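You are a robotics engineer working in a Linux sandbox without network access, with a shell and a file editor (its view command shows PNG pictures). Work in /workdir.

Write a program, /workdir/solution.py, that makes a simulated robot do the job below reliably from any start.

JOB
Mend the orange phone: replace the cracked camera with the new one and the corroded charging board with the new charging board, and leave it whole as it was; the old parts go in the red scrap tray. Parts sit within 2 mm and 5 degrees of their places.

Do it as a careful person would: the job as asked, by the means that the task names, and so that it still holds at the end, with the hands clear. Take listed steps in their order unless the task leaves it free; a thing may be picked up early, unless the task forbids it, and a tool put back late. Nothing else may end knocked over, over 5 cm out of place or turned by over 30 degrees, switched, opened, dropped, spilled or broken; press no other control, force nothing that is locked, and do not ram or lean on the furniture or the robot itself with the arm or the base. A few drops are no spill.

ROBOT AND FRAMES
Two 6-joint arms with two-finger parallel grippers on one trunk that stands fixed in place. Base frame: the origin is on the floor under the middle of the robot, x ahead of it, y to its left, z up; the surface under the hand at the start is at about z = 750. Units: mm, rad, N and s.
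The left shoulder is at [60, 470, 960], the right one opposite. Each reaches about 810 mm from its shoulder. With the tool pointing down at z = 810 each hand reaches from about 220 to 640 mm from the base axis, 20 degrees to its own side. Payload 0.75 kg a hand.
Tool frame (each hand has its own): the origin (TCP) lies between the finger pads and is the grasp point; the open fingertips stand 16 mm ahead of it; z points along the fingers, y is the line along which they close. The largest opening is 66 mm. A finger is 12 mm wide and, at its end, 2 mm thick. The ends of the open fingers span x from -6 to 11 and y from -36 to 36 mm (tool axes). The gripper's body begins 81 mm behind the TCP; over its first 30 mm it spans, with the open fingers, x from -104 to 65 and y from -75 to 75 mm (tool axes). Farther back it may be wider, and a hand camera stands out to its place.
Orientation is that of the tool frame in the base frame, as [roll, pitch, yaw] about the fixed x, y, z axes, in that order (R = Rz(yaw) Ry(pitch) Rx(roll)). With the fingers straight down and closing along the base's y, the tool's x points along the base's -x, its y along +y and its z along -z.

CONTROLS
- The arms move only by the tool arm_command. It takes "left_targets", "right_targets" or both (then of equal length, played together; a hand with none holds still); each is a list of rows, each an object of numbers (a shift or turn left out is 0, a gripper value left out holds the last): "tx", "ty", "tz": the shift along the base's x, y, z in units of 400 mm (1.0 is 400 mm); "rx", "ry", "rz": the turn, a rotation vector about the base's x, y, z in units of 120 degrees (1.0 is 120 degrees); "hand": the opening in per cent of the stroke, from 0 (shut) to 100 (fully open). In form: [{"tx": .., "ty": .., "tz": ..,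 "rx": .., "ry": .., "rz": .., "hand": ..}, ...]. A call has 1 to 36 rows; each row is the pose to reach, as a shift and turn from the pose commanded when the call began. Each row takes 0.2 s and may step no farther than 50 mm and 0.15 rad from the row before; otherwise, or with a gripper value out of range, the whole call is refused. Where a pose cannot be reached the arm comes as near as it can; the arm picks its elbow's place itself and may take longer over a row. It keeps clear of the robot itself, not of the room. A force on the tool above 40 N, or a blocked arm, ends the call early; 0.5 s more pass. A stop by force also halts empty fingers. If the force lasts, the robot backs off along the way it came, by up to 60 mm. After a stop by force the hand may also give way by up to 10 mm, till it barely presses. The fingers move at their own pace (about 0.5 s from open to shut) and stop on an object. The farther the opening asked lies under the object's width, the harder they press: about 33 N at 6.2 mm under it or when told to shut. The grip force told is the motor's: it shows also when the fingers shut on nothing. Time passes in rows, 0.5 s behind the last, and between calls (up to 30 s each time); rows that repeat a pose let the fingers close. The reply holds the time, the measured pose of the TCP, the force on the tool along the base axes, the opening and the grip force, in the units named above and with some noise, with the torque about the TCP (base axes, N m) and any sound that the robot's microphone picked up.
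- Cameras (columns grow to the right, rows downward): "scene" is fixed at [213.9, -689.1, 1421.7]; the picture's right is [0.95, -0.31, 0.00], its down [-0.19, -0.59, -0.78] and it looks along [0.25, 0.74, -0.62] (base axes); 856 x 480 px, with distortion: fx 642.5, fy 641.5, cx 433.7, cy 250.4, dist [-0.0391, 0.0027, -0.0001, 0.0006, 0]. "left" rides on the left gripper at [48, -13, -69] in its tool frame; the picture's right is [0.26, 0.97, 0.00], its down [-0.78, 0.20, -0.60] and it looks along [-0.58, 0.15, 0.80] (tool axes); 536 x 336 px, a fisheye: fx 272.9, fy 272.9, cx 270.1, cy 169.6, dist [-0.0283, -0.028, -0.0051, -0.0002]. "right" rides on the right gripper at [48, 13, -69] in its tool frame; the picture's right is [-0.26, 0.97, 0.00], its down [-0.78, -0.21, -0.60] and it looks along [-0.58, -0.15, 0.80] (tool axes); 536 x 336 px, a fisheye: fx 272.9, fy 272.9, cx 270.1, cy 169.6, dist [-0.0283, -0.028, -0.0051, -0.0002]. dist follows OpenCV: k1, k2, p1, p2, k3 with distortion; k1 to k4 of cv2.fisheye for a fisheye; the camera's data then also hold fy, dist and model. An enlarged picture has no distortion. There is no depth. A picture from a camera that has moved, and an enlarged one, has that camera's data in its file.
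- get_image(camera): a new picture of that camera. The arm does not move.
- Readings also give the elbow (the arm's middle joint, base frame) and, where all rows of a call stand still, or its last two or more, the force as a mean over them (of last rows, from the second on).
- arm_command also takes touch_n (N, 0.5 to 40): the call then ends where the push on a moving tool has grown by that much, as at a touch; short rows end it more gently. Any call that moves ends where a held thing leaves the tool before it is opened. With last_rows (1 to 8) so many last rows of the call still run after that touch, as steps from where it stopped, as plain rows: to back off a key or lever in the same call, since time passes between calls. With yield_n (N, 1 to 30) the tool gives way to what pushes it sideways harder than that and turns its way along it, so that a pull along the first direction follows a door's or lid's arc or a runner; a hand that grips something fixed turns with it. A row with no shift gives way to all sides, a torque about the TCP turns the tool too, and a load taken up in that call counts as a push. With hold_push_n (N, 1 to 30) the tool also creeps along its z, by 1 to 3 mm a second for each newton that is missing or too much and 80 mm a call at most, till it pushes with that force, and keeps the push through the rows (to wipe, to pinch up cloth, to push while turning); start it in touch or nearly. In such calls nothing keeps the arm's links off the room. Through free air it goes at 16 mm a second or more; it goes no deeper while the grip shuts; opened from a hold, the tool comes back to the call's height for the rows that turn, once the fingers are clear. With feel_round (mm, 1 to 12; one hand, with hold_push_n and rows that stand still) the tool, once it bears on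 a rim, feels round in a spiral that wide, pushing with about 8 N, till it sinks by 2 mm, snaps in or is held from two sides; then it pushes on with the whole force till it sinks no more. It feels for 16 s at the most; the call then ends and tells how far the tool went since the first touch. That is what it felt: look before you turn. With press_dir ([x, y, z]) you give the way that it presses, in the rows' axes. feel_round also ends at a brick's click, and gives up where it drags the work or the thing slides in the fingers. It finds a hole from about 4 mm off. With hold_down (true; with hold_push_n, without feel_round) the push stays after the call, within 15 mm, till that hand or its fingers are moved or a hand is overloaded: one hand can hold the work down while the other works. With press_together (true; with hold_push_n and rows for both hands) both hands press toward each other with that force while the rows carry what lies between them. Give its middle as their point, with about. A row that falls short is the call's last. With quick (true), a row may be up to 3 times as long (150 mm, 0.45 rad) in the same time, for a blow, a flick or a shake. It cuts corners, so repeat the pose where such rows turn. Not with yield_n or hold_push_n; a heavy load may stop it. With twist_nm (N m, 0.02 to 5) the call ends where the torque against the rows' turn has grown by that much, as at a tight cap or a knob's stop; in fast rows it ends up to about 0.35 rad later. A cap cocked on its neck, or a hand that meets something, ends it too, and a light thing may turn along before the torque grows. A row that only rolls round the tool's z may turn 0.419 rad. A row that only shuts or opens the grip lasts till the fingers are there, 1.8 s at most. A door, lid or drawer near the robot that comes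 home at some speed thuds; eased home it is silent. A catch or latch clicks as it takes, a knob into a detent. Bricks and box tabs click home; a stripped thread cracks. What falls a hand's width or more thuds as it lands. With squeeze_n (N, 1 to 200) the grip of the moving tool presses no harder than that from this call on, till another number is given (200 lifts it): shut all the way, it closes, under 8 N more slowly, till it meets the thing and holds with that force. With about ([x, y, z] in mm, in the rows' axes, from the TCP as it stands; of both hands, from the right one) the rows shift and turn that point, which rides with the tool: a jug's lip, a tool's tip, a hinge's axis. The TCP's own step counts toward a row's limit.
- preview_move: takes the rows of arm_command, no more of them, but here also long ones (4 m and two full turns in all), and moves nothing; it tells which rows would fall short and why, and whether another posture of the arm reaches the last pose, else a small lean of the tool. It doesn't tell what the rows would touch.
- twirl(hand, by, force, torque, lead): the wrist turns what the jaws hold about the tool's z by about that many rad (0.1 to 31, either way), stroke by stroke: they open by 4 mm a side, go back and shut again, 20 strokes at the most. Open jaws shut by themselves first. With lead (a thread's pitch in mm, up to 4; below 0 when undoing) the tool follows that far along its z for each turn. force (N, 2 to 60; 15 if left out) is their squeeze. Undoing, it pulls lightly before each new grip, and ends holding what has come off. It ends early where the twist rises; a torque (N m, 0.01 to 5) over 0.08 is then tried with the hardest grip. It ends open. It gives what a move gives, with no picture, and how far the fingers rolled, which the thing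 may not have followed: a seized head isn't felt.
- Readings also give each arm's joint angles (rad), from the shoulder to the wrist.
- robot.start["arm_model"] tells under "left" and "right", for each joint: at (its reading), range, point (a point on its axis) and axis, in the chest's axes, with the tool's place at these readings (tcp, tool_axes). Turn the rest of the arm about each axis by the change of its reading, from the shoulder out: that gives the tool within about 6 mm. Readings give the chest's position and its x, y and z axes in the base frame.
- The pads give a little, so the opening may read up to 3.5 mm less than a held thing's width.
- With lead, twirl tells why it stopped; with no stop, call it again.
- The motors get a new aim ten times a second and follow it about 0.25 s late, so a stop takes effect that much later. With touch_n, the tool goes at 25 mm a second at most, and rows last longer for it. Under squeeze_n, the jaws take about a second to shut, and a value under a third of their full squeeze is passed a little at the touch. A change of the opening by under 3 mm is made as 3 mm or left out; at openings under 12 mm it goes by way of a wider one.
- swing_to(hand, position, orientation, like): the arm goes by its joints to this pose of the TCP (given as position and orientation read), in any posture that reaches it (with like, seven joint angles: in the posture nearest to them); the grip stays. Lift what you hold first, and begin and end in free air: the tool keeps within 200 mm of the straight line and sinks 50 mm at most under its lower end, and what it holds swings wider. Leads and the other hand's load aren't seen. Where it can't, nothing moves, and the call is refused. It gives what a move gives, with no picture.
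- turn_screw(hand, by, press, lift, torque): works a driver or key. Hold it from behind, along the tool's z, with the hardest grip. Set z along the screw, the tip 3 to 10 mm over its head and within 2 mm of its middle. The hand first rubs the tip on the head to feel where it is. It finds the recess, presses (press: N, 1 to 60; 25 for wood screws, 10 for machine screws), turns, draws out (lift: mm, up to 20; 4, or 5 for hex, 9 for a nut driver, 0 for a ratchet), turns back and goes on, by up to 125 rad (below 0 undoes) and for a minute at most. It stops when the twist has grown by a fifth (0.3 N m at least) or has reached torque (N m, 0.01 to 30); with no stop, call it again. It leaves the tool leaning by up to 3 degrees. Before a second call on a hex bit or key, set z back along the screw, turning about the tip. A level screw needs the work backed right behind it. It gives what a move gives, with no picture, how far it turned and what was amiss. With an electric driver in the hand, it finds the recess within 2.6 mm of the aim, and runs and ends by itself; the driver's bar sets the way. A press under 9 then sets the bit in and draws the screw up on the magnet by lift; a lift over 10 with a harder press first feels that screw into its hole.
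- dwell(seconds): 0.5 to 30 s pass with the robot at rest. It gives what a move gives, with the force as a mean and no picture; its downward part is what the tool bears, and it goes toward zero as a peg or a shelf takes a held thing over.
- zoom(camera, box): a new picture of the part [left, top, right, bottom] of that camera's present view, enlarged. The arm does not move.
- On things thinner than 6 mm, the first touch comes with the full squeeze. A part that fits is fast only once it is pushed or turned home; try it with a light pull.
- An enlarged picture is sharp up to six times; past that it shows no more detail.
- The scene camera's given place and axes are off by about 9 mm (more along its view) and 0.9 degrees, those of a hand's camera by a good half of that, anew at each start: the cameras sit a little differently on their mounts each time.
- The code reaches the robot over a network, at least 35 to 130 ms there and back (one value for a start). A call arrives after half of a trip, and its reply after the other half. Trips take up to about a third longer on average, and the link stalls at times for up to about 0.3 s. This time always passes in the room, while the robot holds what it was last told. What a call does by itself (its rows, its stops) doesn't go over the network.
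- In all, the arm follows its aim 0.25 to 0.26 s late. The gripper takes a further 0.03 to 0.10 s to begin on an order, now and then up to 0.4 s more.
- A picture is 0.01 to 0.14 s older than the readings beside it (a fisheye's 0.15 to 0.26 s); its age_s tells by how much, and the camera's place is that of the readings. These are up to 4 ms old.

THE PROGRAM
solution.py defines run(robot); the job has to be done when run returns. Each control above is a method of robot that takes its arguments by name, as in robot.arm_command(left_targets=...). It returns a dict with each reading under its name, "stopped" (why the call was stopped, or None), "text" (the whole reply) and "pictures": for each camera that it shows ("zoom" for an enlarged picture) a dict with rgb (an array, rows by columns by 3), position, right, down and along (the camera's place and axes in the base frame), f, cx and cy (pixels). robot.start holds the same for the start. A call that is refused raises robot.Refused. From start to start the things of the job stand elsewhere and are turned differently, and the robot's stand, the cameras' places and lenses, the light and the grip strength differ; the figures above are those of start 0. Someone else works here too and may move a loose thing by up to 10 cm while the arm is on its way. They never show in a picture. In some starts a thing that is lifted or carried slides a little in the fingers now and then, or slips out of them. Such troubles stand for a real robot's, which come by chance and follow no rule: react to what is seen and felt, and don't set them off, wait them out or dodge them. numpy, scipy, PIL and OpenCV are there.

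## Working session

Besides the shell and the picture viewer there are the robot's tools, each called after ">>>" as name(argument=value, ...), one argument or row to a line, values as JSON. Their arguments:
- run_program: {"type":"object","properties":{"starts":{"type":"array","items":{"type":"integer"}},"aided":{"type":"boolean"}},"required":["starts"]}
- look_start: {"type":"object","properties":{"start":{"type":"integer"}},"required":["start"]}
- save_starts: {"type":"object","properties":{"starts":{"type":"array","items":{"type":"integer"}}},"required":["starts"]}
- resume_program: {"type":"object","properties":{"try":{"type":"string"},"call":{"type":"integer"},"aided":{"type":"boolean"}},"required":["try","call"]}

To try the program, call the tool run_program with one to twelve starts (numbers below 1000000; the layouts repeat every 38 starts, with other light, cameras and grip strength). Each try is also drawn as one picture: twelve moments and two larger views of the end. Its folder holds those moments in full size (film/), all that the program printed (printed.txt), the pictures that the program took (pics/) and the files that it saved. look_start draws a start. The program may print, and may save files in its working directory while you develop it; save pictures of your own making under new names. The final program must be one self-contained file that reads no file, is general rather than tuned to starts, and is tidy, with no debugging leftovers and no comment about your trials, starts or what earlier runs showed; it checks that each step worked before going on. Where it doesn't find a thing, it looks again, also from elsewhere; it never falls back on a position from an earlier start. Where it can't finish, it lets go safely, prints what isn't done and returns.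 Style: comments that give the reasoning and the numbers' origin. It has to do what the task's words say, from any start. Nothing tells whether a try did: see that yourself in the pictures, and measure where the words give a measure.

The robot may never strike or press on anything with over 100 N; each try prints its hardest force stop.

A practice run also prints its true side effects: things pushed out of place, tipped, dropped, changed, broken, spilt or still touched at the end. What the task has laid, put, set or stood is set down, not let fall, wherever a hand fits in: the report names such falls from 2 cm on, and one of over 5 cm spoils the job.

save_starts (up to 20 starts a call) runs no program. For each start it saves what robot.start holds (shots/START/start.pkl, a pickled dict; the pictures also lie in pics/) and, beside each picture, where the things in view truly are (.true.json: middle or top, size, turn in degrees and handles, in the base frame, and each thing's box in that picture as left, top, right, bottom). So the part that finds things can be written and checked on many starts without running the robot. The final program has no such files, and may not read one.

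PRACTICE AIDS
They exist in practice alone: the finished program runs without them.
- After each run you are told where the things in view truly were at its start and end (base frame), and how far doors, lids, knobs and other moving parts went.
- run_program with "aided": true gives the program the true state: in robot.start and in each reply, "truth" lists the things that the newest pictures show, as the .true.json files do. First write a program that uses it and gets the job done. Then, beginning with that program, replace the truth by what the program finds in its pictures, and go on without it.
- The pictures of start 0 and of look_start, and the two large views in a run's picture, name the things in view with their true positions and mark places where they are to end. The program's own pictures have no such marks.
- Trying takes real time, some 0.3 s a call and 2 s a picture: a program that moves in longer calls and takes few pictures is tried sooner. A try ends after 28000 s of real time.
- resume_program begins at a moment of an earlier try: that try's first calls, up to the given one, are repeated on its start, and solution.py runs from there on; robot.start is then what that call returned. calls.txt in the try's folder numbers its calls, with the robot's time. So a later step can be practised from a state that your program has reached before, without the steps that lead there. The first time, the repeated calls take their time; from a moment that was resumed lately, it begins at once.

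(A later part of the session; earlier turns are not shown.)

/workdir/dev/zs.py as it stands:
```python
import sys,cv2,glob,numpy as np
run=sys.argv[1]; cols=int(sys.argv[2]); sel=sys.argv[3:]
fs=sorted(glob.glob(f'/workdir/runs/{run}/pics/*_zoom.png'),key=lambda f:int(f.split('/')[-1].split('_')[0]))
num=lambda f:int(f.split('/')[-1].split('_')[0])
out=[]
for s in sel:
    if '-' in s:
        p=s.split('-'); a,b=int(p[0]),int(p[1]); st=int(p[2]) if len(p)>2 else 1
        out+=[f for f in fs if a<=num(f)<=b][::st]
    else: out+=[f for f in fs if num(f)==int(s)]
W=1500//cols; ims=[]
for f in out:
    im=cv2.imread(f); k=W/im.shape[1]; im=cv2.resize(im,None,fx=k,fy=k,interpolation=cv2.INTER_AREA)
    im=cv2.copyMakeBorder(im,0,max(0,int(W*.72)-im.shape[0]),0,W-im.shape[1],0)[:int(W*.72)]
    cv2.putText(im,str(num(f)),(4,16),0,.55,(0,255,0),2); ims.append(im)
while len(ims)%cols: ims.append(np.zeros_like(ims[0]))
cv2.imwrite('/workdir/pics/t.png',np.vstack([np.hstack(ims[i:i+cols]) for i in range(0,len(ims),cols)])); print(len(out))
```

```bash
cd /workdir && cat src/c_xmodel.py; python3 dev/zs.py 037_start99 3 458-506
```

```text
# ---------------------------------------------------------------- what the things look like

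GRID = 25.0  # the mat's squares
STROKE = 66.0
TIP = 16.0  # the fingertips' place along the tool's z
TIPS = np.array([3.1, 0, TIP])  # their middle; they are 10 mm wide
MAT, ORANGE, DARK, GREY = (90, 160, 205), (255, 130, 55), (35, 35, 38), (95, 95, 95)
RED, WHITE, STEEL, GREEN = (215, 55, 45), (235, 230, 225), (190, 180, 165), (45, 85, 60)
BLUE, COPPER, YELLOW = (35, 75, 170), (215, 125, 35), (235, 200, 70)


def finger_edges(opening):
    """The fingers' outline as the hand camera sees it: tip, far side and back, by triangulation."""
    edges = []
    for side in (-1, 1):
        def point(x, y, z):
            return x, side * (opening / 2 + y), z
        lines = [(point(8.16, 0, TIP), point(-1.94, 0, TIP)),
                 (point(-1.94, 0, TIP), point(-14.73, 3.55, -20)),
                 (point(12.69, 15.1, -10), point(8.16, 1.28, TIP))]
        edges += [Edges.line(*line[::-side], (-1, -1, -1), pitch) for line, pitch in zip(lines, (0.4, 1.0, 1.0))]
    return Edges.join(edges)


def finger_shape(opening):
    """What the fingers hide, with a little to spare."""
    blocks = []
    for side in (-1, 1):
        low, high = ring(-2.6, 8.9, -0.6, 2.2, TIP + 0.6), ring(-29.5, 23, 6.5, 45, -58)
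        blocks.append([(rim + [0, opening / 2, 0]) * [1, side, 1] for rim in (low, high)] + [None])
    return Shape("fingers", *blocks)


def hand_points(opening):
    """Points on the fingers' edges, the hand camera and the gripper's body, to keep clear of things."""
    rises = np.array([0, 2, 4, 7, 10, 14, 18, 23, 28, 34, 42])[:, None, None]
    section = np.array([(0, 0), (0.5, 0), (1, 0), (0, 1), (0.25, 1), (0.5, 1), (0.75, 1), (1, 1)])
    across, outward = section.T[:, None, :, None]
    x = -2 + 10.2 * across + rises * (0.53 * across - 0.36)
    y = (opening / 2 + 0.1 * rises + outward * (2 + 0.42 * rises)) * np.array([-1, 1])
    fingers = np.stack(np.broadcast_arrays(x, y, TIP - rises), -1).reshape(-1, 3)
    return np.vstack([fingers, ring(26, 70, -35, 35, -66, 20), ring(-104, 65, -75, 75, -81)])


def grid_edges(middle, half):
    """The mat's lines in a square round a place."""
    lines = []
    for k in (0, 1):
        for place in np.arange(GRID * np.ceil((middle[k] - half) / GRID), middle[k] + half, GRID):
            ends = np.array([[place, middle[1 - k] - half, 0], [place, middle[1 - k] + half, 0]])
            lines.append(Edges.line(*(ends[:, [1, 0, 2]] if k else ends), [np.nan] * 3, 4.0))
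    return Edges.join(lines)


def mirrored(*blocks, axis=1):
    """These blocks and their mirror images."""
    flip = np.where(np.arange(3) == axis, -1, 1)
    return blocks + tuple((low * flip, high * flip, colour) for low, high, colour in blocks)


def label(x, y, z, colour):
    """A flat patch of colour."""
    return block(x, y, (z - 0.1, z), colour)


# The phone's parts as they sit in it, measured by triangulation from many hand-camera pictures:
# the origin lies on the mat under the phone's middle, and x points to the camera's end.
HOLDER = Shape(
    "holder",
    block((-85, 85), (-51, 51), (0, 8), GREY, 6),  # its plate
    block((-67, 67), (-32, 32), (31.6, 32.3), DARK, 8),  # the phone's screen, face down
    *mirrored(*mirrored(block((17, 27), (32.4, 38.2), (31.6, 32), RED),  # four jaws and four screws
                        block((17, 27), (32, 39), (8, 29), None),
                        disc(78, 44, 5, (8, 9), None)), axis=0),
    blunt=1, pitch=1.5)
CHASSIS = Shape(
    "chassis",
    block((-65, 65), (-30, 30), (32.6, 32.7), STEEL, 6),
    *mirrored(block((-62.1, -61.1), (8, 24), (32.7, 33.5), DARK),  # the ribs between the seats
              block((-41.4, -39.8), (8, 24), (32.7, 33.4), DARK),
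              block((-60.9, -41.8), (24.3, 27), (32.7, 33.4), DARK),
              block((-37.7, -36.2), (8, 27), (32.7, 33.4), DARK),
              block((26.2, 27.7), (8, 27), (32.7, 33.4), DARK),
              block((-30, 20), (27.3, 31), (32.7, 33.2), DARK)),
    *mirrored(block((64.4, 66), (-20, 20), (32.7, 33.2), DARK), axis=0),
    block((30, 44.8), (-27, 27), (32.7, 33.5), GREEN),  # the mainboard, round the camera's seat
    block((57.3, 62), (-27, 27), (32.7, 33.5), GREEN),
    block((40, 60), (-27, 10.7), (32.7, 33.5), GREEN),
    block((40, 60), (23.3, 27), (32.7, 33.5), GREEN),
    block((44, 59), (-14, 4), (33.5, 34.8), STEEL),  # its shields and its socket
    block((34, 46), (-25, -16), (33.5, 34.6), STEEL),
    block((31, 35), (-6, 6), (33.5, 34.2), DARK),
    pitch=1.5)
CAMERA = Shape(
    "camera",
    block((45.1, 56.9), (11.1, 22.9), (32.7, 36.6), STEEL),
    disc(51, 17, 4.5, (36.6, 37.5), DARK),
    pitch=0.5)
BOARD = Shape(
    "board",
    block((-60.7, -41.7), (-24, 24), (32.8, 33.5), BLUE),
    block((-52.5, -43.5), (-10, 10), (33.5, 36.4), STEEL),  # its can, its port and its flat cable
    block((-62, -54.2), (-4, 4), (33.5, 36.1), STEEL),
    label((-41.7, 18.3), (-6, 6), 32.95, COPPER))
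COVER = Shape(
    "cover",
    block((28, 64), (-29, 29), (33.1, 37.8), DARK, 1),
    label((32, 60), (-17, 8), 38, STEEL),
    label((32, 49), (-25, -10), 38, STEEL))
BATTERY = Shape(
    "battery",
    block((-36, 26), (-27, 27), (33.5, 37.6), DARK, 1.5),
    label((11.7, 25.1), (-25, 25), 38.1, YELLOW),
    label((-29.1, -21.6), (-21.6, 10), 38.1, WHITE))
SPEAKER = Shape(
    "speaker",
    block((-63.6, -37.7), (-29, 29), (33.1, 37.8), DARK, 1),
    label((-58.5, -44.5), (6.1, 24.2), 38, STEEL),
    label((-59.5, -53.5), (-7.8, -3.8), 38, STEEL),
    label((-59.5, -53.5), (-15.8, -11.8), 38, STEEL))
BACK = Shape(
    "back",
    block((-67, 67), (-32, 32), (33.1, 39), ORANGE, 8),
    disc(51, 17, 7, (39.4, 39.55), WHITE),  # the camera's ring, its glass and the flash
    disc(51, 17, 5, (39.55, 39.6), None),
    disc(55, 4, 2, (39.4, 39.5), WHITE))
# The tray's edges are rounded, so its outline lies a little inside its 100 x 124 x 20 mm.
TRAY = Shape(
    "tray",
    block((-46, 46), (-58, 58), (0, 4), RED),
    *mirrored(block((-43, 43), (57.5, 61.3), (1.8, 19.2), RED)),
    *mirrored(block((45.5, 49.3), (-55, 55), (1.8, 19.2), RED),
              *mirrored(block((42, 50), (54, 62), (0, 20), None)), axis=0),
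    pitch=2.0)
SHAPES = {s.name: s for s in (HOLDER, CHASSIS, CAMERA, BOARD, COVER, BATTERY, SPEAKER, BACK, TRAY)}  #DEV
16
```

View /workdir/pics/t.png

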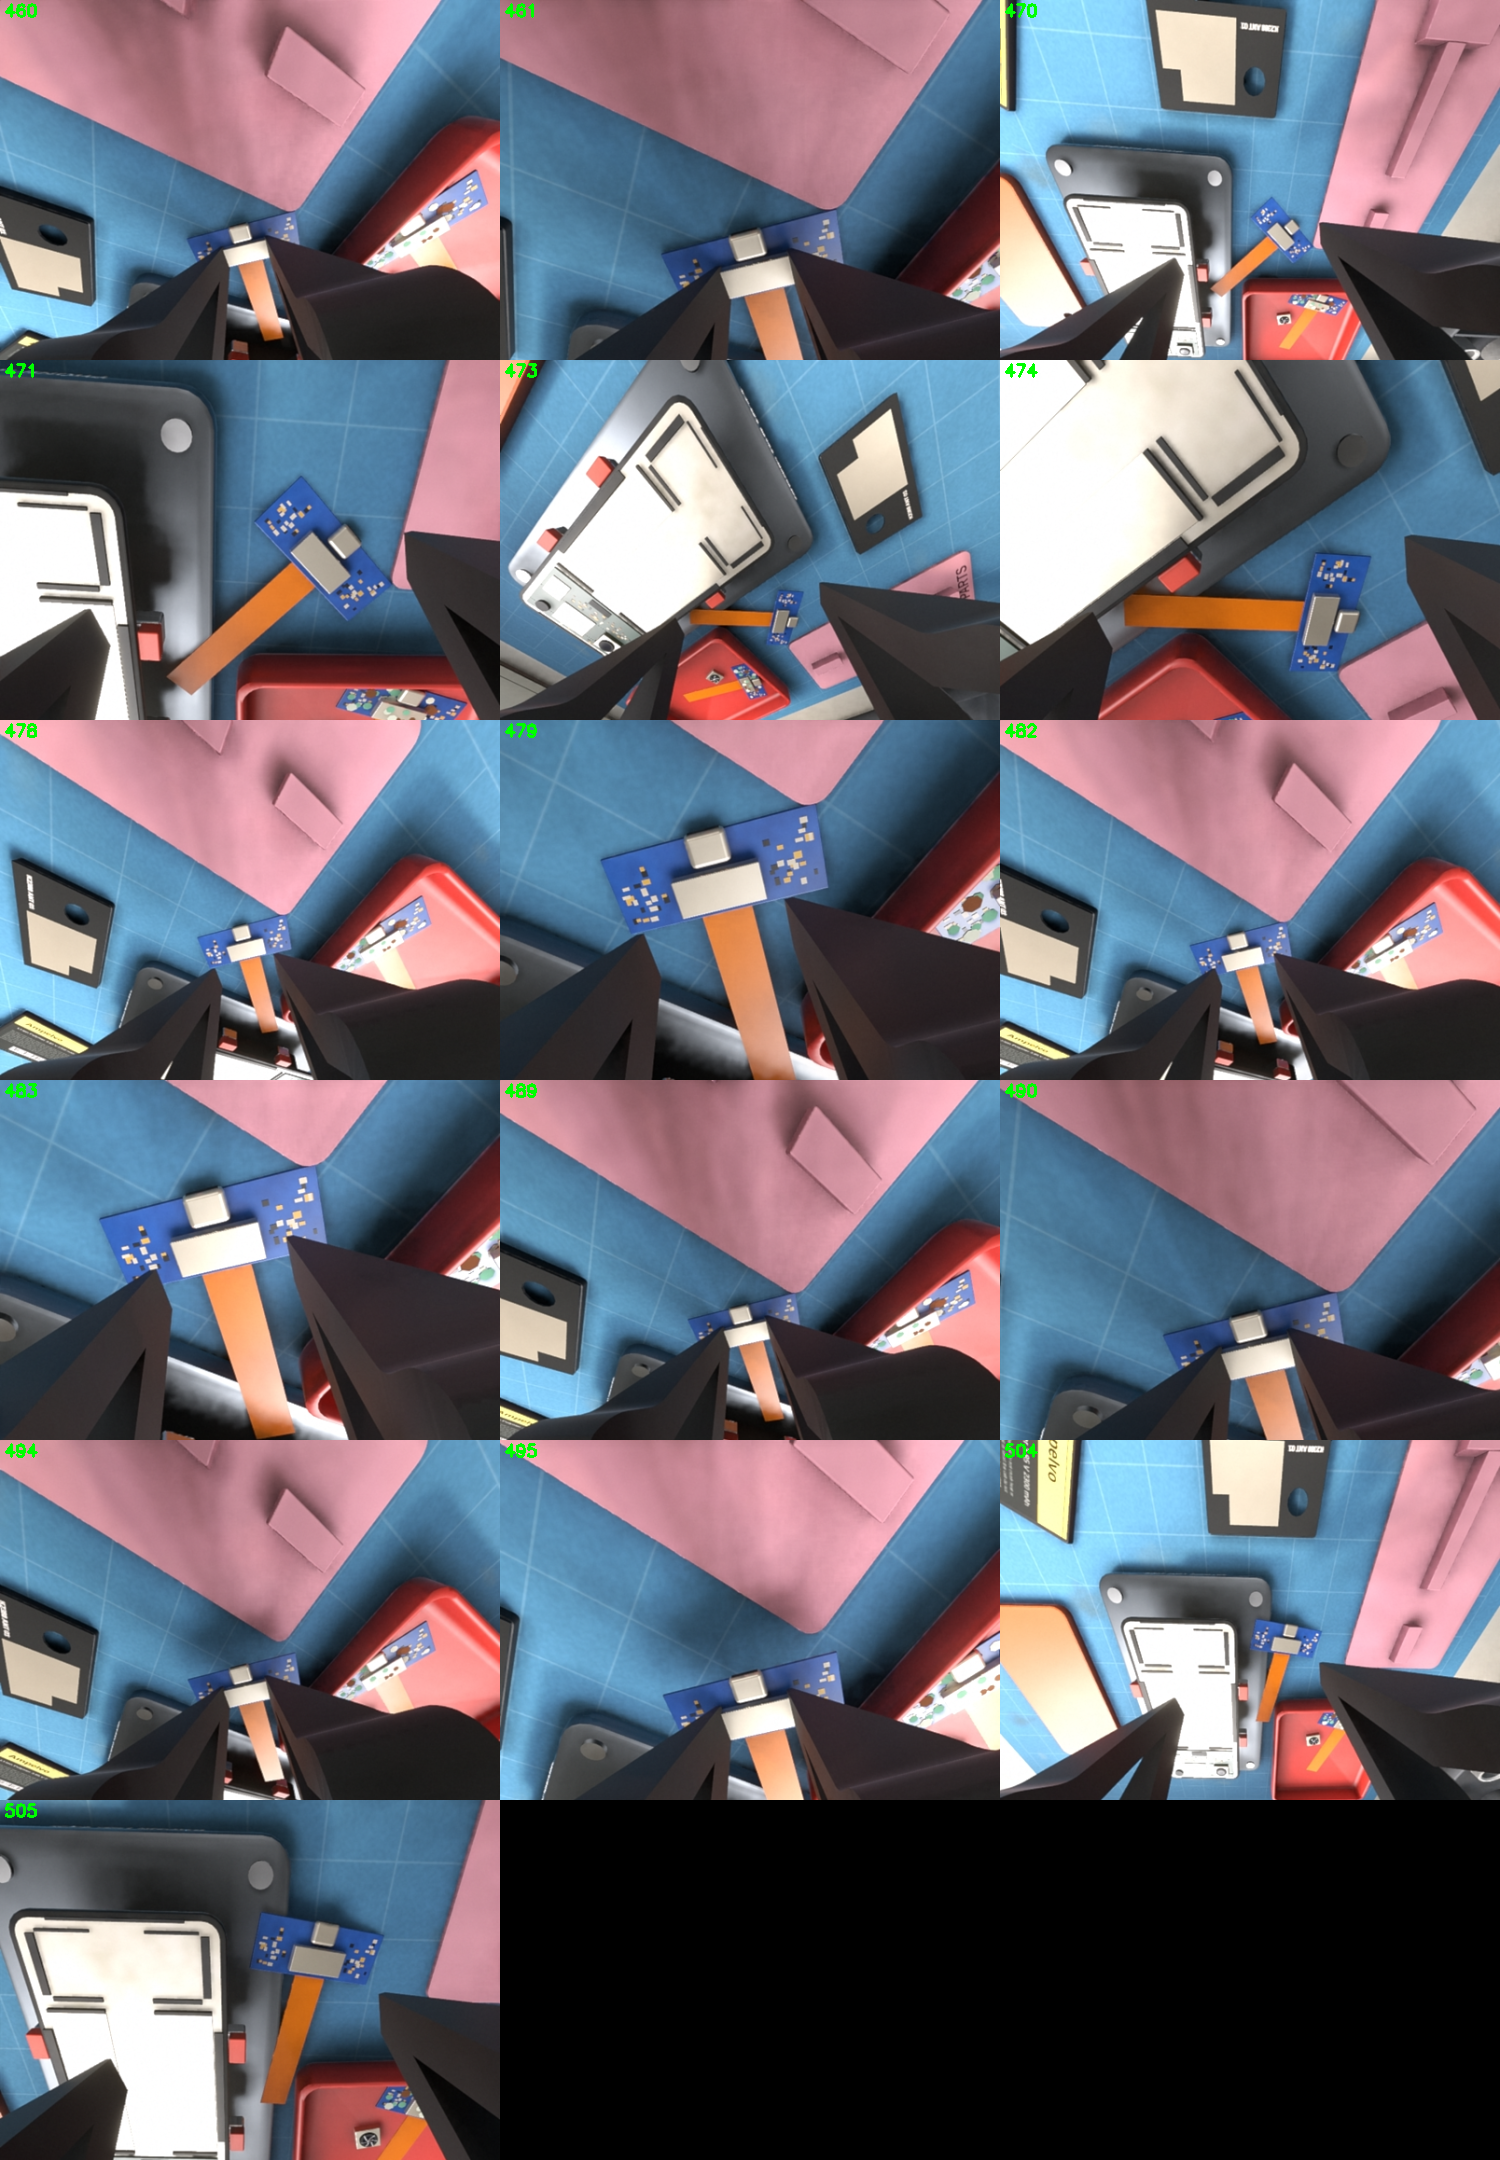

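```bash
cd /workdir && python3 dev/zs.py 037_start99 3 507-545
```

```text
16
```

View /workdir/pics/t.png

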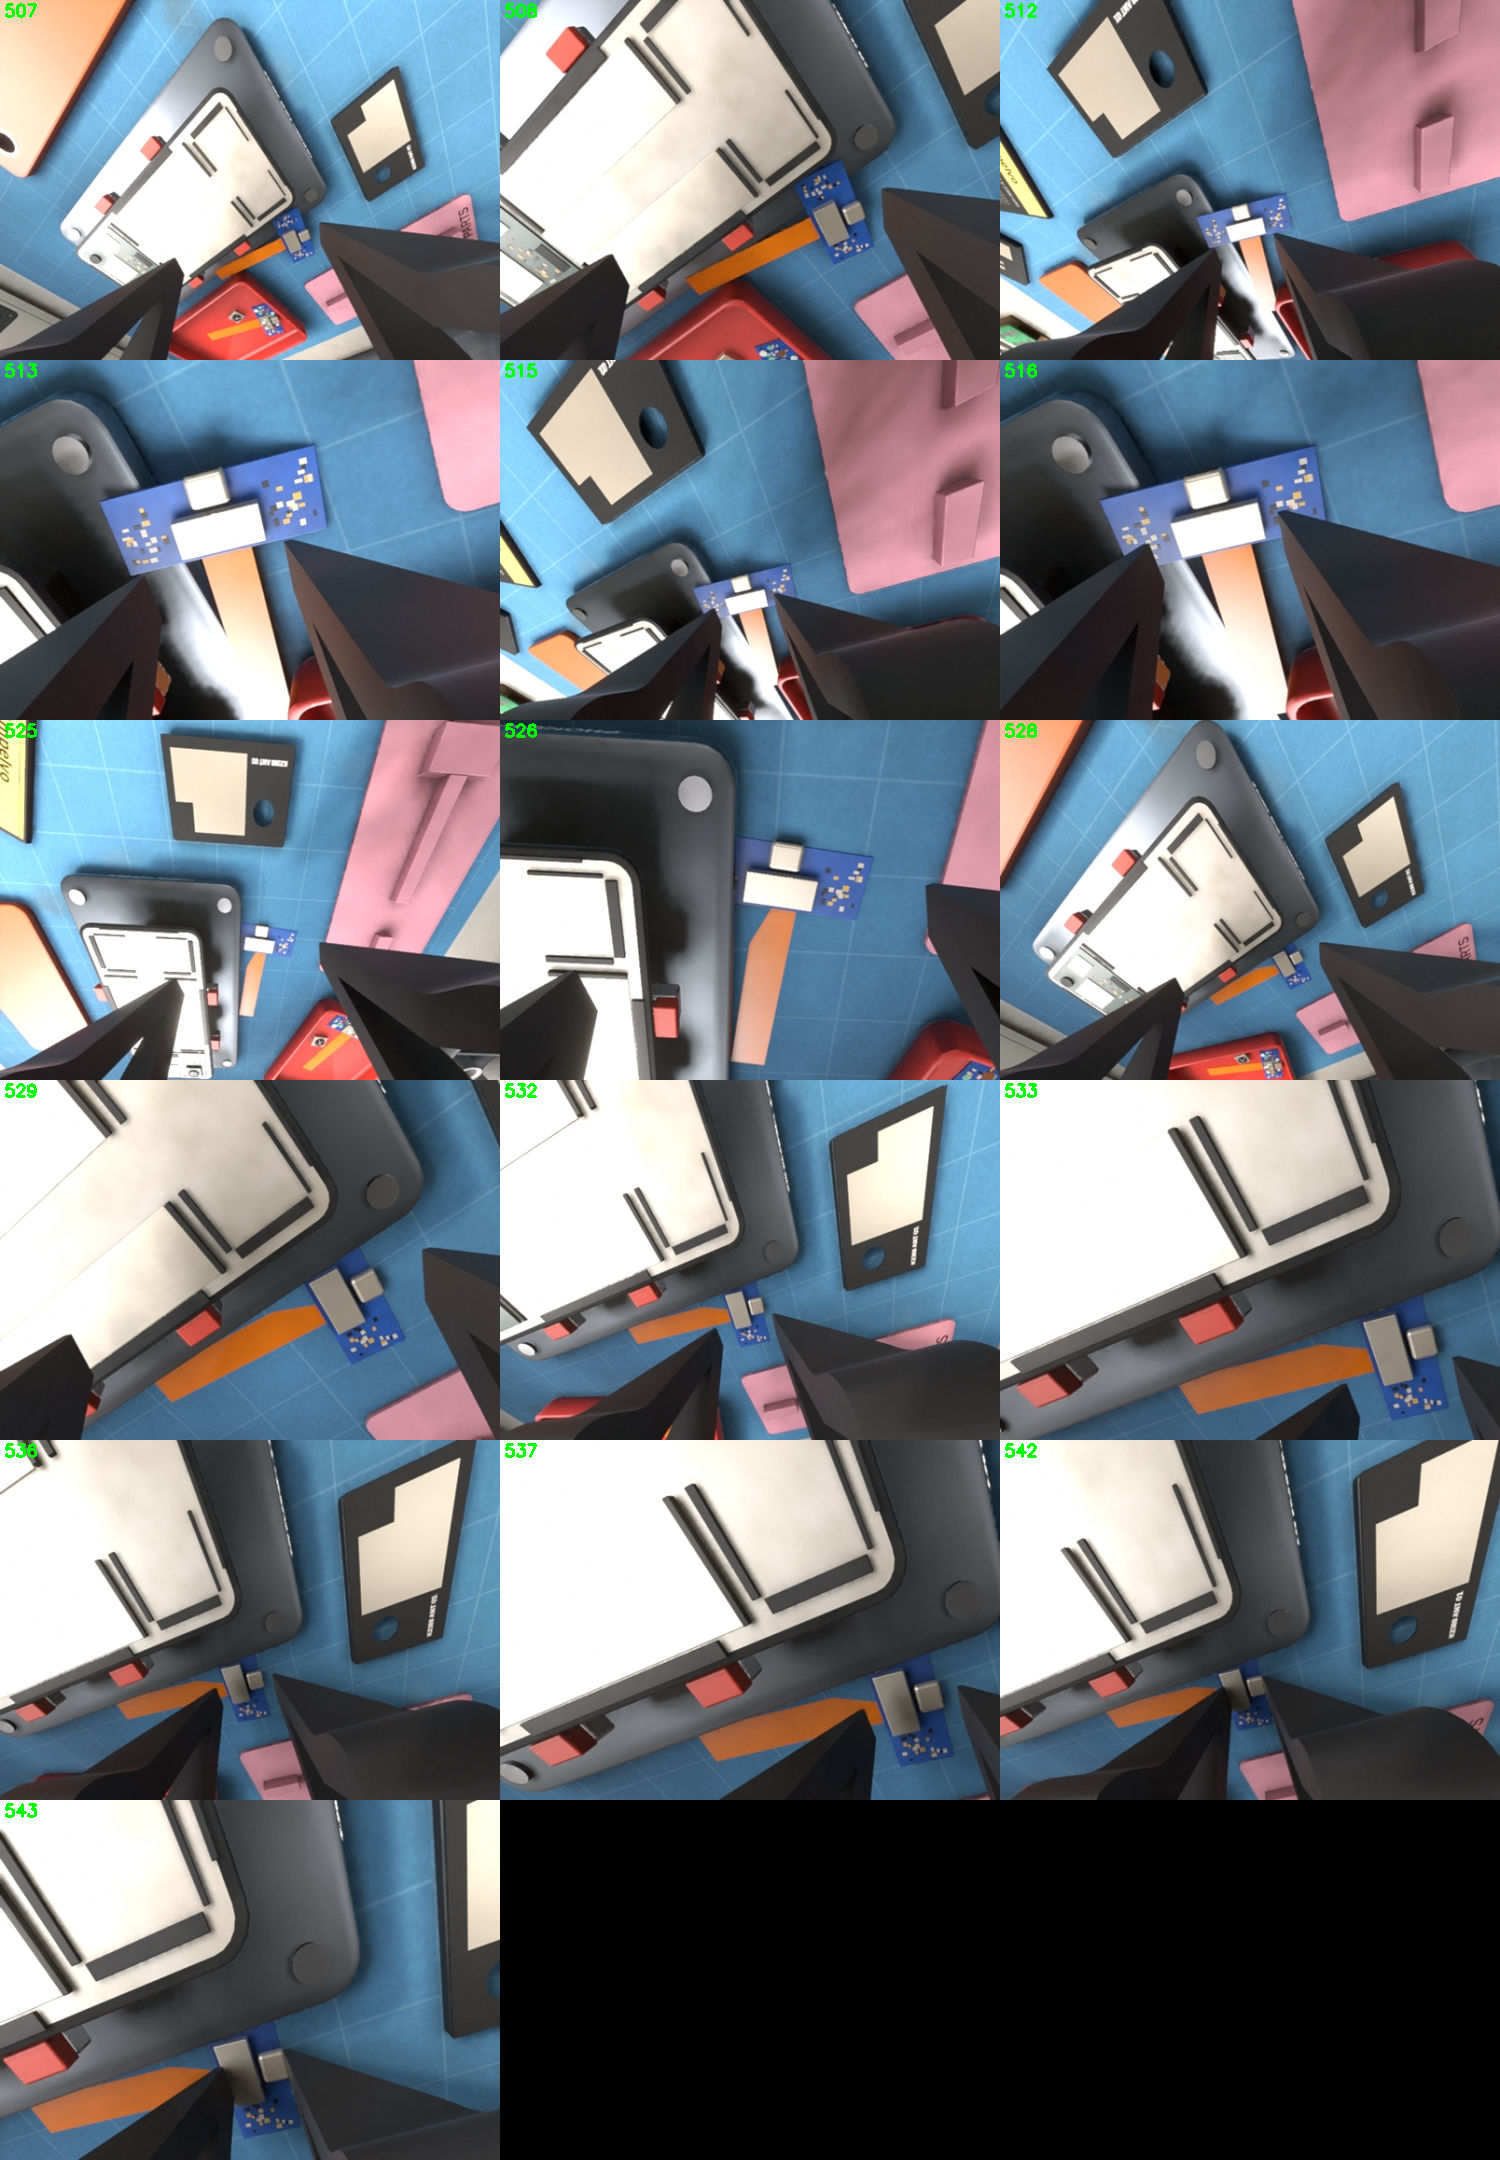

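```bash
cd /workdir && for s in 94 101; do echo == $s; grep -n -E "DROP|MISHAP|STOPPED|PLAN|inspected|gripped|TRUTH" runs/037_start$s/out.txt | cut -c1-200 | tail -75 | head -42; done
```

```text
== 94
335:[303] PLAN in the scrap tray right grip [-48.   0.] 0 lean 24 corroded charging board [ 55.9  161.77   4.12] yaw 45.0 tilt 0.0  7.6
343:[313] gripped 18.7 [0.06 1.53 0.19]
348:[320] DROP corroded charging board [-20.47  43.    48.1 ] yaw 0
349:[322] MISHAP dropped on purpose
362:[332] inspected corroded charging board [-20.85  58.1    6.07] yaw -0.5 tilt 14.8 |true [-21.  59.   0.] 0 15 0.92
363:[332] PLAN in the scrap tray left grip [-48.   0.] 0 lean 6 corroded charging board [ 60.9  146.77   4.12] yaw -15.0 tilt 0.0  3.3
373:[353] gripped 18.7 [-0.72  1.16 -0.33]
386:[370] PLAN in the phone right grip [-48.   0.] 0 lean 0 new charging board [-21.85   0.    32.8 ] yaw -0.0 tilt 0.0 off [-0.  0. -0.]  1.6
395:[385] gripped 18.7 [ 0.45  1.02 -0.04]
400:[392] DROP new charging board [-21.91  41.15  44.22] yaw 0
401:[394] MISHAP dropped on purpose
414:[404] inspected new charging board [-21.86  51.89   7.9 ] yaw -2.7 tilt 18.0 |true [-22.  53.   0.] -3 18 0.92
415:[404] PLAN in the phone right grip [-48.   0.] 0 lean 6 new charging board [-21.85   0.    32.8 ] yaw -0.0 tilt 0.0 off [-0.  0. -0.]  6.8
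423:[420] gripped 18.7 [0.1  0.01 0.09]
428:[428] DROP new charging board [-21.75  52.49  44.54] yaw -0
429:[430] MISHAP dropped on purpose
442:[440] inspected new charging board [-21.43  66.7    4.52] yaw 3.0 tilt 11.7 |true [-21.  67.  -1.] 3 12 0.93
443:[440] PLAN in the phone right grip [-48.   0.] 0 lean 6 new charging board [-21.85   0.    32.8 ] yaw -0.0 tilt 0.0 off [-0.  0. -0.]  4.7
451:[453] gripped 18.7 [ 0.09  0.31 -0.52]
456:[461] DROP new charging board [-21.25  30.63  44.54] yaw -0
457:[463] MISHAP dropped on purpose
470:[473] inspected new charging board [-21.65  31.87  34.  ] yaw -1.7 tilt 15.9 |true [-22.  32.  26.] -2 16 0.89
471:[473] PLAN in the phone right grip [-48.   0.] 0 lean 0 new charging board [-21.85   0.    32.8 ] yaw -0.0 tilt 0.0 off [-0.  0. -0.]  6.3
479:[483] gripped 18.7 [0.29 0.41 0.01]
484:[490] DROP new charging board [-21.25  53.99  45.51] yaw -0
485:[492] MISHAP dropped on purpose
498:[502] inspected new charging board [-25.28  67.89   4.67] yaw -26.7 tilt 7.4 |true [-25.  68.   0.] -27 7 0.95
499:[502] PLAN in the phone right grip [-48.   0.] 0 lean 0 new charging board [-21.85   0.    32.8 ] yaw -0.0 tilt 0.0 off [-0.  0. -0.]  7.0
507:[513] gripped 11.9 [ 0.3  -0.09  0.11]
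508:[513] MISHAP the fingers have missed the new charging board
521:[522] inspected new charging board [-25.36  67.76   4.95] yaw -26.7 tilt 7.4 |true [-25.  68.   0.] -27 7 0.93
522:[522] PLAN in the phone right grip [-48.   0.] 0 lean 0 new charging board [-21.85   0.    32.8 ] yaw -0.0 tilt 0.0 off [-0.  0. -0.]  8.5
530:[534] gripped 11.9 [0.79 0.03 0.32]
531:[534] MISHAP the fingers have missed the new charging board
544:[543] inspected new charging board [-25.26  67.91   4.93] yaw -26.7 tilt 7.4 |true [-25.  68.   0.] -27 7 0.93
545:[543] PLAN in the phone right grip [-48.   0.] 0 lean 0 new charging board [-21.85   0.    32.8 ] yaw -0.0 tilt 0.0 off [-0.  0. -0.]  10.0
558:[567] gripped 11.9 [-0.88 -1.3   0.12]
559:[567] MISHAP the fingers have missed the new charging board
572:[576] inspected new charging board [-25.35  67.89   5.15] yaw -26.7 tilt 7.4 |true [-25.  68.   0.] -27 7 0.93
573:[576] PLAN in the phone right grip [-48.   0.] 0 lean 0 new charging board [-21.85   0.    32.8 ] yaw -0.0 tilt 0.0 off [-0.  0. -0.]  11.5
581:[588] gripped 11.6 [ 0.13 -0.49  0.15]
582:[588] MISHAP the fingers have missed the new charging board
== 101
26:[19] inspected phone back [ 502.87 -162.2    32.41] yaw -0.0 tilt 0.2 |true [ 0.  0. 33.] 0 0 0.94
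54:[39] inspected new camera [-49.15 144.31  11.21] yaw 89.5 tilt 2.0 |true [-49. 145.  11.] 0 0 0.95
77:[45] inspected new charging board [-110.44  144.49   11.  ] yaw 0.0 tilt 0.2 |true [-111.  145.   11.] 0 0 0.92
100:[51] inspected scrap tray [ 53.7  148.56   0.54] yaw 71.2 tilt 0.5 |true [ 54. 149.   0.] -19 0 0.98
102:[51] PLAN aside right grip [0. 0.] 0 lean 0 phone back [   0.1 -105.    -0. ] yaw -0.0 tilt 0.0  1.2
111:[62] gripped 62.9 [0.1  0.89 1.22]
123:[77] PLAN aside right grip [-5.  0.] 0 lean 0 battery [-134.91  -90.13   -0.  ] yaw 30.0 tilt 0.0  1.7
132:[87] gripped 53.0 [-0.3  -0.4   0.19]
138:[94] MISHAP stopped in row 17 (right hand): the held thing left the tool; the commanded pose is now the measured one
151:[104] inspected battery [-71.63 -87.22   4.8 ] yaw -1.2 tilt 9.9 |true [-72. -87.   0.] -1 10 0.85
152:[104] PLAN aside right grip [-5.  0.] 0 lean 0 battery [-119.9  -105.12   -0.  ] yaw -0.0 tilt 0.0  4.0
160:[119] gripped 53.0 [0.21 0.79 0.01]
172:[134] PLAN aside right grip [-50.7   0. ] 0 lean 0 speaker housing [-119.97  -30.12   -0.  ] yaw -0.0 tilt 0.0  2.7
180:[145] gripped 57.1 [-0.01 -0.19 -0.3 ]
193:[160] PLAN aside right grip [46.  0.] 0 lean 6 mainboard cover [-120.07   74.88   -0.  ] yaw -0.0 tilt 0.0  5.4
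202:[174] gripped 57.1 [-0.2   1.09  0.21]
214:[190] PLAN in the scrap tray right grip [51. 17.] 0 lean 18 cracked camera [ 14.16 133.82   4.01] yaw 45.0 tilt 0.0  6.2
222:[201] gripped 10.9 [ 0.11 -0.21 -0.1 ]
236:[219] PLAN in the phone right grip [51. 17.] 0 lean 18 new camera [51.  17.  32.7] yaw 0.0 tilt 0.0 off [0. 0. 0.]  4.2
244:[229] gripped 10.9 [-0.81 -1.17 -0.41]
261:[259] PLAN in the scrap tray right grip [-48.   0.] 0 lean 30 corroded charging board [ 68.2  148.84   4.  ] yaw 30.0 tilt 0.0  21.9
278:[282] gripped 18.7 [0.1 0.2 0.2]
283:[289] DROP corroded charging board [-21.53  29.47  47.63] yaw 0
284:[291] MISHAP dropped on purpose
297:[301] inspected corroded charging board [-53.92  49.12  22.13] yaw -75.1 tilt 34.7 |true [-54.  50.  -1.] -75 35 0.92
298:[301] PLAN in the scrap tray right grip [-52.75   0.  ] 90 lean 30 corroded charging board [ 53.2  148.82   4.  ] yaw -45.0 tilt 0.0  119.9
317:[332] MISHAP the fingers do not get round the corroded charging board
330:[343] inspected corroded charging board [-53.7   49.17  21.76] yaw -74.9 tilt 34.5 |true [-54.  50.  -1.] -75 35 0.92
331:[343] PLAN in the scrap tray right grip [-52.75   0.  ] 90 lean 30 corroded charging board [ 53.2  148.82   4.  ] yaw -45.0 tilt 0.0  123.4
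350:[370] MISHAP the fingers do not get round the corroded charging board
363:[381] inspected corroded charging board [-53.72  49.21  21.66] yaw -74.9 tilt 34.5 |true [-54.  50.  -1.] -75 35 0.92
364:[381] PLAN in the scrap tray right grip [-52.75   0.  ] 90 lean 30 corroded charging board [ 53.2  148.82   4.  ] yaw -45.0 tilt 0.0  125.5
383:[408] MISHAP the fingers do not get round the corroded charging board
396:[419] inspected corroded charging board [-53.8   49.22  21.81] yaw -75.1 tilt 34.7 |true [-54.  50.  -1.] -75 35 0.92
397:[419] PLAN in the scrap tray right grip [-52.75   0.  ] 90 lean 30 corroded charging board [ 53.2  148.82   4.  ] yaw -45.0 tilt 0.0  127.0
416:[444] MISHAP the fingers do not get round the corroded charging board
429:[455] inspected corroded charging board [-53.75  49.2   21.71] yaw -75.0 tilt 34.5 |true [-54.  50.  -1.] -75 35 0.93
430:[455] PLAN in the scrap tray right grip [-52.75   0.  ] 90 lean 30 corroded charging board [ 53.2  148.82   4.  ] yaw -45.0 tilt 0.0  128.7
449:[480] MISHAP the fingers do not get round the corroded charging board
462:[491] inspected corroded charging board [-53.83  49.23  21.8 ] yaw -75.1 tilt 34.6 |true [-54.  50.  -1.] -75 35 0.92
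463:[491] PLAN in the scrap tray right grip [-52.75   0.  ] 90 lean 30 corroded charging board [ 53.2  148.82   4.  ] yaw -45.0 tilt 0.0  129.9
482:[520] MISHAP the fingers do not get round the corroded charging board
```

```bash
cd /workdir && for s in 103 93; do echo == $s; grep -n -E "DROP|MISHAP|STOPPED|PLAN|inspected|gripped|TRUTH" runs/037_start$s/out.txt | cut -c1-200 | tail -25; done
```

```text
== 103
207:[167] gripped 11.0 [ 0.3  -0.68 -0.01]
220:[184] PLAN in the phone right grip [51. 17.] 0 lean 0 new camera [51.  17.  32.7] yaw 0.0 tilt 0.0 off [ 0. -0.  0.]  0.4
228:[197] gripped 11.0 [ 0.37 -0.69  0.06]
246:[219] PLAN in the scrap tray right grip [-48.   0.] 0 lean 12 corroded charging board [ 91.93 136.41   4.03] yaw 45.0 tilt 0.0  2.1
254:[229] gripped 18.8 [ 0.1  -0.68 -0.2 ]
259:[236] DROP corroded charging board [-23.47  61.99  44.46] yaw 0
260:[238] MISHAP dropped on purpose
273:[248] inspected corroded charging board [-24.17  62.12   5.39] yaw -1.7 tilt 12.6 |true [-24.  63.   0.] -2 13 0.87
274:[248] PLAN in the scrap tray right grip [-48.   0.] 0 lean 12 corroded charging board [ 91.93 136.41   4.03] yaw 45.0 tilt 0.0  4.4
282:[259] gripped 18.8 [-0.1  -0.08  0.11]
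295:[275] PLAN in the phone right grip [-48.   0.] 0 lean 0 new charging board [-21.85  -0.    32.8 ] yaw 0.0 tilt 0.0 off [ 0. -0.  0.]  0.3
303:[285] gripped 18.8 [-0.18  0.42 -0.08]
321:[309] PLAN in the phone right grip [46.  0.] 0 lean 0 mainboard cover [46.   0.  33.1] yaw 0.0 tilt 0.0 off [0. 0. 0.]  1.4
329:[319] gripped 57.1 [ 0.23  0.08 -0.08]
334:[326] DROP mainboard cover [ 45.74 -38.79  43.41] yaw 0
335:[328] MISHAP dropped on purpose
348:[338] inspected mainboard cover [ 51.83 -45.5   19.88] yaw 3.8 tilt 38.1 |true [ 52. -47.   0.] -3 38 0.90
349:[338] PLAN in the phone right grip [46.  0.] -90 lean 18 mainboard cover [46.   0.  33.1] yaw 0.0 tilt 0.0 off [0. 0. 0.]  12.3
357:[350] gripped 34.8 [ 0.2  0.1 -0. ]
374:[379] PLAN in the phone right grip [-50.7   0. ] 0 lean 0 speaker housing [-50.65  -0.    33.1 ] yaw 0.0 tilt 0.0 off [ 0. -0.  0.]  0.1
375:[383]    TRUTH moved speaker housing [360.0, -343.0, 753.0] -> [284.0, -386.0, 753.0] -60.0 0
378:[384] MISHAP the speaker housing is not where it was
391:[395] inspected speaker housing [ -91.06 -147.73   -0.9 ] yaw 33.5 tilt 0.9 |true [-166. -192.    0.] 30 0 0.01
448:[415] inspected speaker housing [-137.57  -94.55   -2.83] yaw -149.9 tilt 8.3 |true [-166. -192.    0.] 30 0 0.78
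449:[415] STOPPED the speaker housing is nowhere to be seen
== 93
322:[341] PLAN in the phone right grip [-48.   0.] 0 lean 6 new charging board [-21.85   0.    32.8 ] yaw -0.0 tilt 0.0 off [0. 0. 0.]  1.8
331:[358] gripped 18.6 [ 0.37  0.81 -0.09]
350:[387] PLAN in the phone right grip [46.  0.] 0 lean 6 mainboard cover [46.  -0.  33.1] yaw -0.0 tilt 0.0 off [ 0. -0.  0.]  1.7
358:[399] gripped 57.0 [0.7  0.22 0.21]
376:[427] PLAN in the phone right grip [-50.7   0. ] 0 lean 0 speaker housing [-50.65   0.    33.1 ] yaw -0.0 tilt 0.0 off [0. 0. 0.]  1.2
384:[438] gripped 57.0 [0.48 0.4  0.1 ]
389:[445] DROP speaker housing [-50.32 -32.95  44.84] yaw -0
390:[447] MISHAP dropped on purpose
403:[457] inspected speaker housing [-54.11 -64.62  13.01] yaw 177.9 tilt 9.5 |true [-51. -66.   6.] 177 178 0.41
427:[468] inspected speaker housing [-53.94 -66.4    9.74] yaw 179.2 tilt 10.7 |true [-51. -66.   6.] 177 178 0.46
440:[476] inspected speaker housing [-51.2  -67.21   5.48] yaw 179.1 tilt 8.1 |true [-51. -66.   6.] 177 178 0.48
464:[487] inspected speaker housing [-51.33 -67.27   5.65] yaw 179.0 tilt 8.1 |true [-51. -66.   6.] 177 178 0.50
477:[495] inspected speaker housing [-53.8  -66.34   9.47] yaw 178.9 tilt 10.5 |true [-51. -66.   6.] 177 178 0.47
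501:[506] inspected speaker housing [-122.95 -115.46    4.38] yaw -7.9 tilt 26.1 |true [-51. -66.   6.] 177 178 0.65
514:[514] inspected speaker housing [-122.39 -119.48    0.61] yaw -1.5 tilt 25.6 |true [-51. -66.   6.] 177 178 0.52
538:[525] inspected speaker housing [-134.86 -116.67   -3.21] yaw 177.0 tilt 12.4 |true [-51. -66.   6.] 177 178 0.72
551:[533] inspected speaker housing [-138.14 -115.99   -1.03] yaw 177.0 tilt 4.2 |true [-51. -66.   6.] 177 178 0.60
575:[544] inspected speaker housing [-138.8  -117.49   -4.91] yaw 179.8 tilt 13.7 |true [-51. -66.   6.] 177 178 0.59
588:[552] inspected speaker housing [-116.21 -120.04   -3.26] yaw 0.0 tilt 5.2 |true [-51. -66.   6.] 177 178 0.82
612:[563] inspected speaker housing [-51.29 -67.24   5.67] yaw 179.0 tilt 7.7 |true [-51. -66.   6.] 177 178 0.49
636:[574] inspected speaker housing [-50.46 -65.84   6.32] yaw 179.6 tilt 20.5 |true [-51. -66.   6.] 177 178 0.48
649:[582] inspected speaker housing [-48.02 -15.56  26.95] yaw -3.8 tilt 15.2 |true [-51. -66.   6.] 177 178 0.36
673:[593] inspected speaker housing [-50.36 -67.45   4.94] yaw 178.1 tilt 4.6 |true [-51. -66.   6.] 177 178 0.49
686:[601] inspected speaker housing [-83.46  25.09  35.72] yaw -0.2 tilt 0.6 |true [-51. -66.   6.] 177 178 0.21
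687:[601] STOPPED the speaker housing is nowhere to be seen
```

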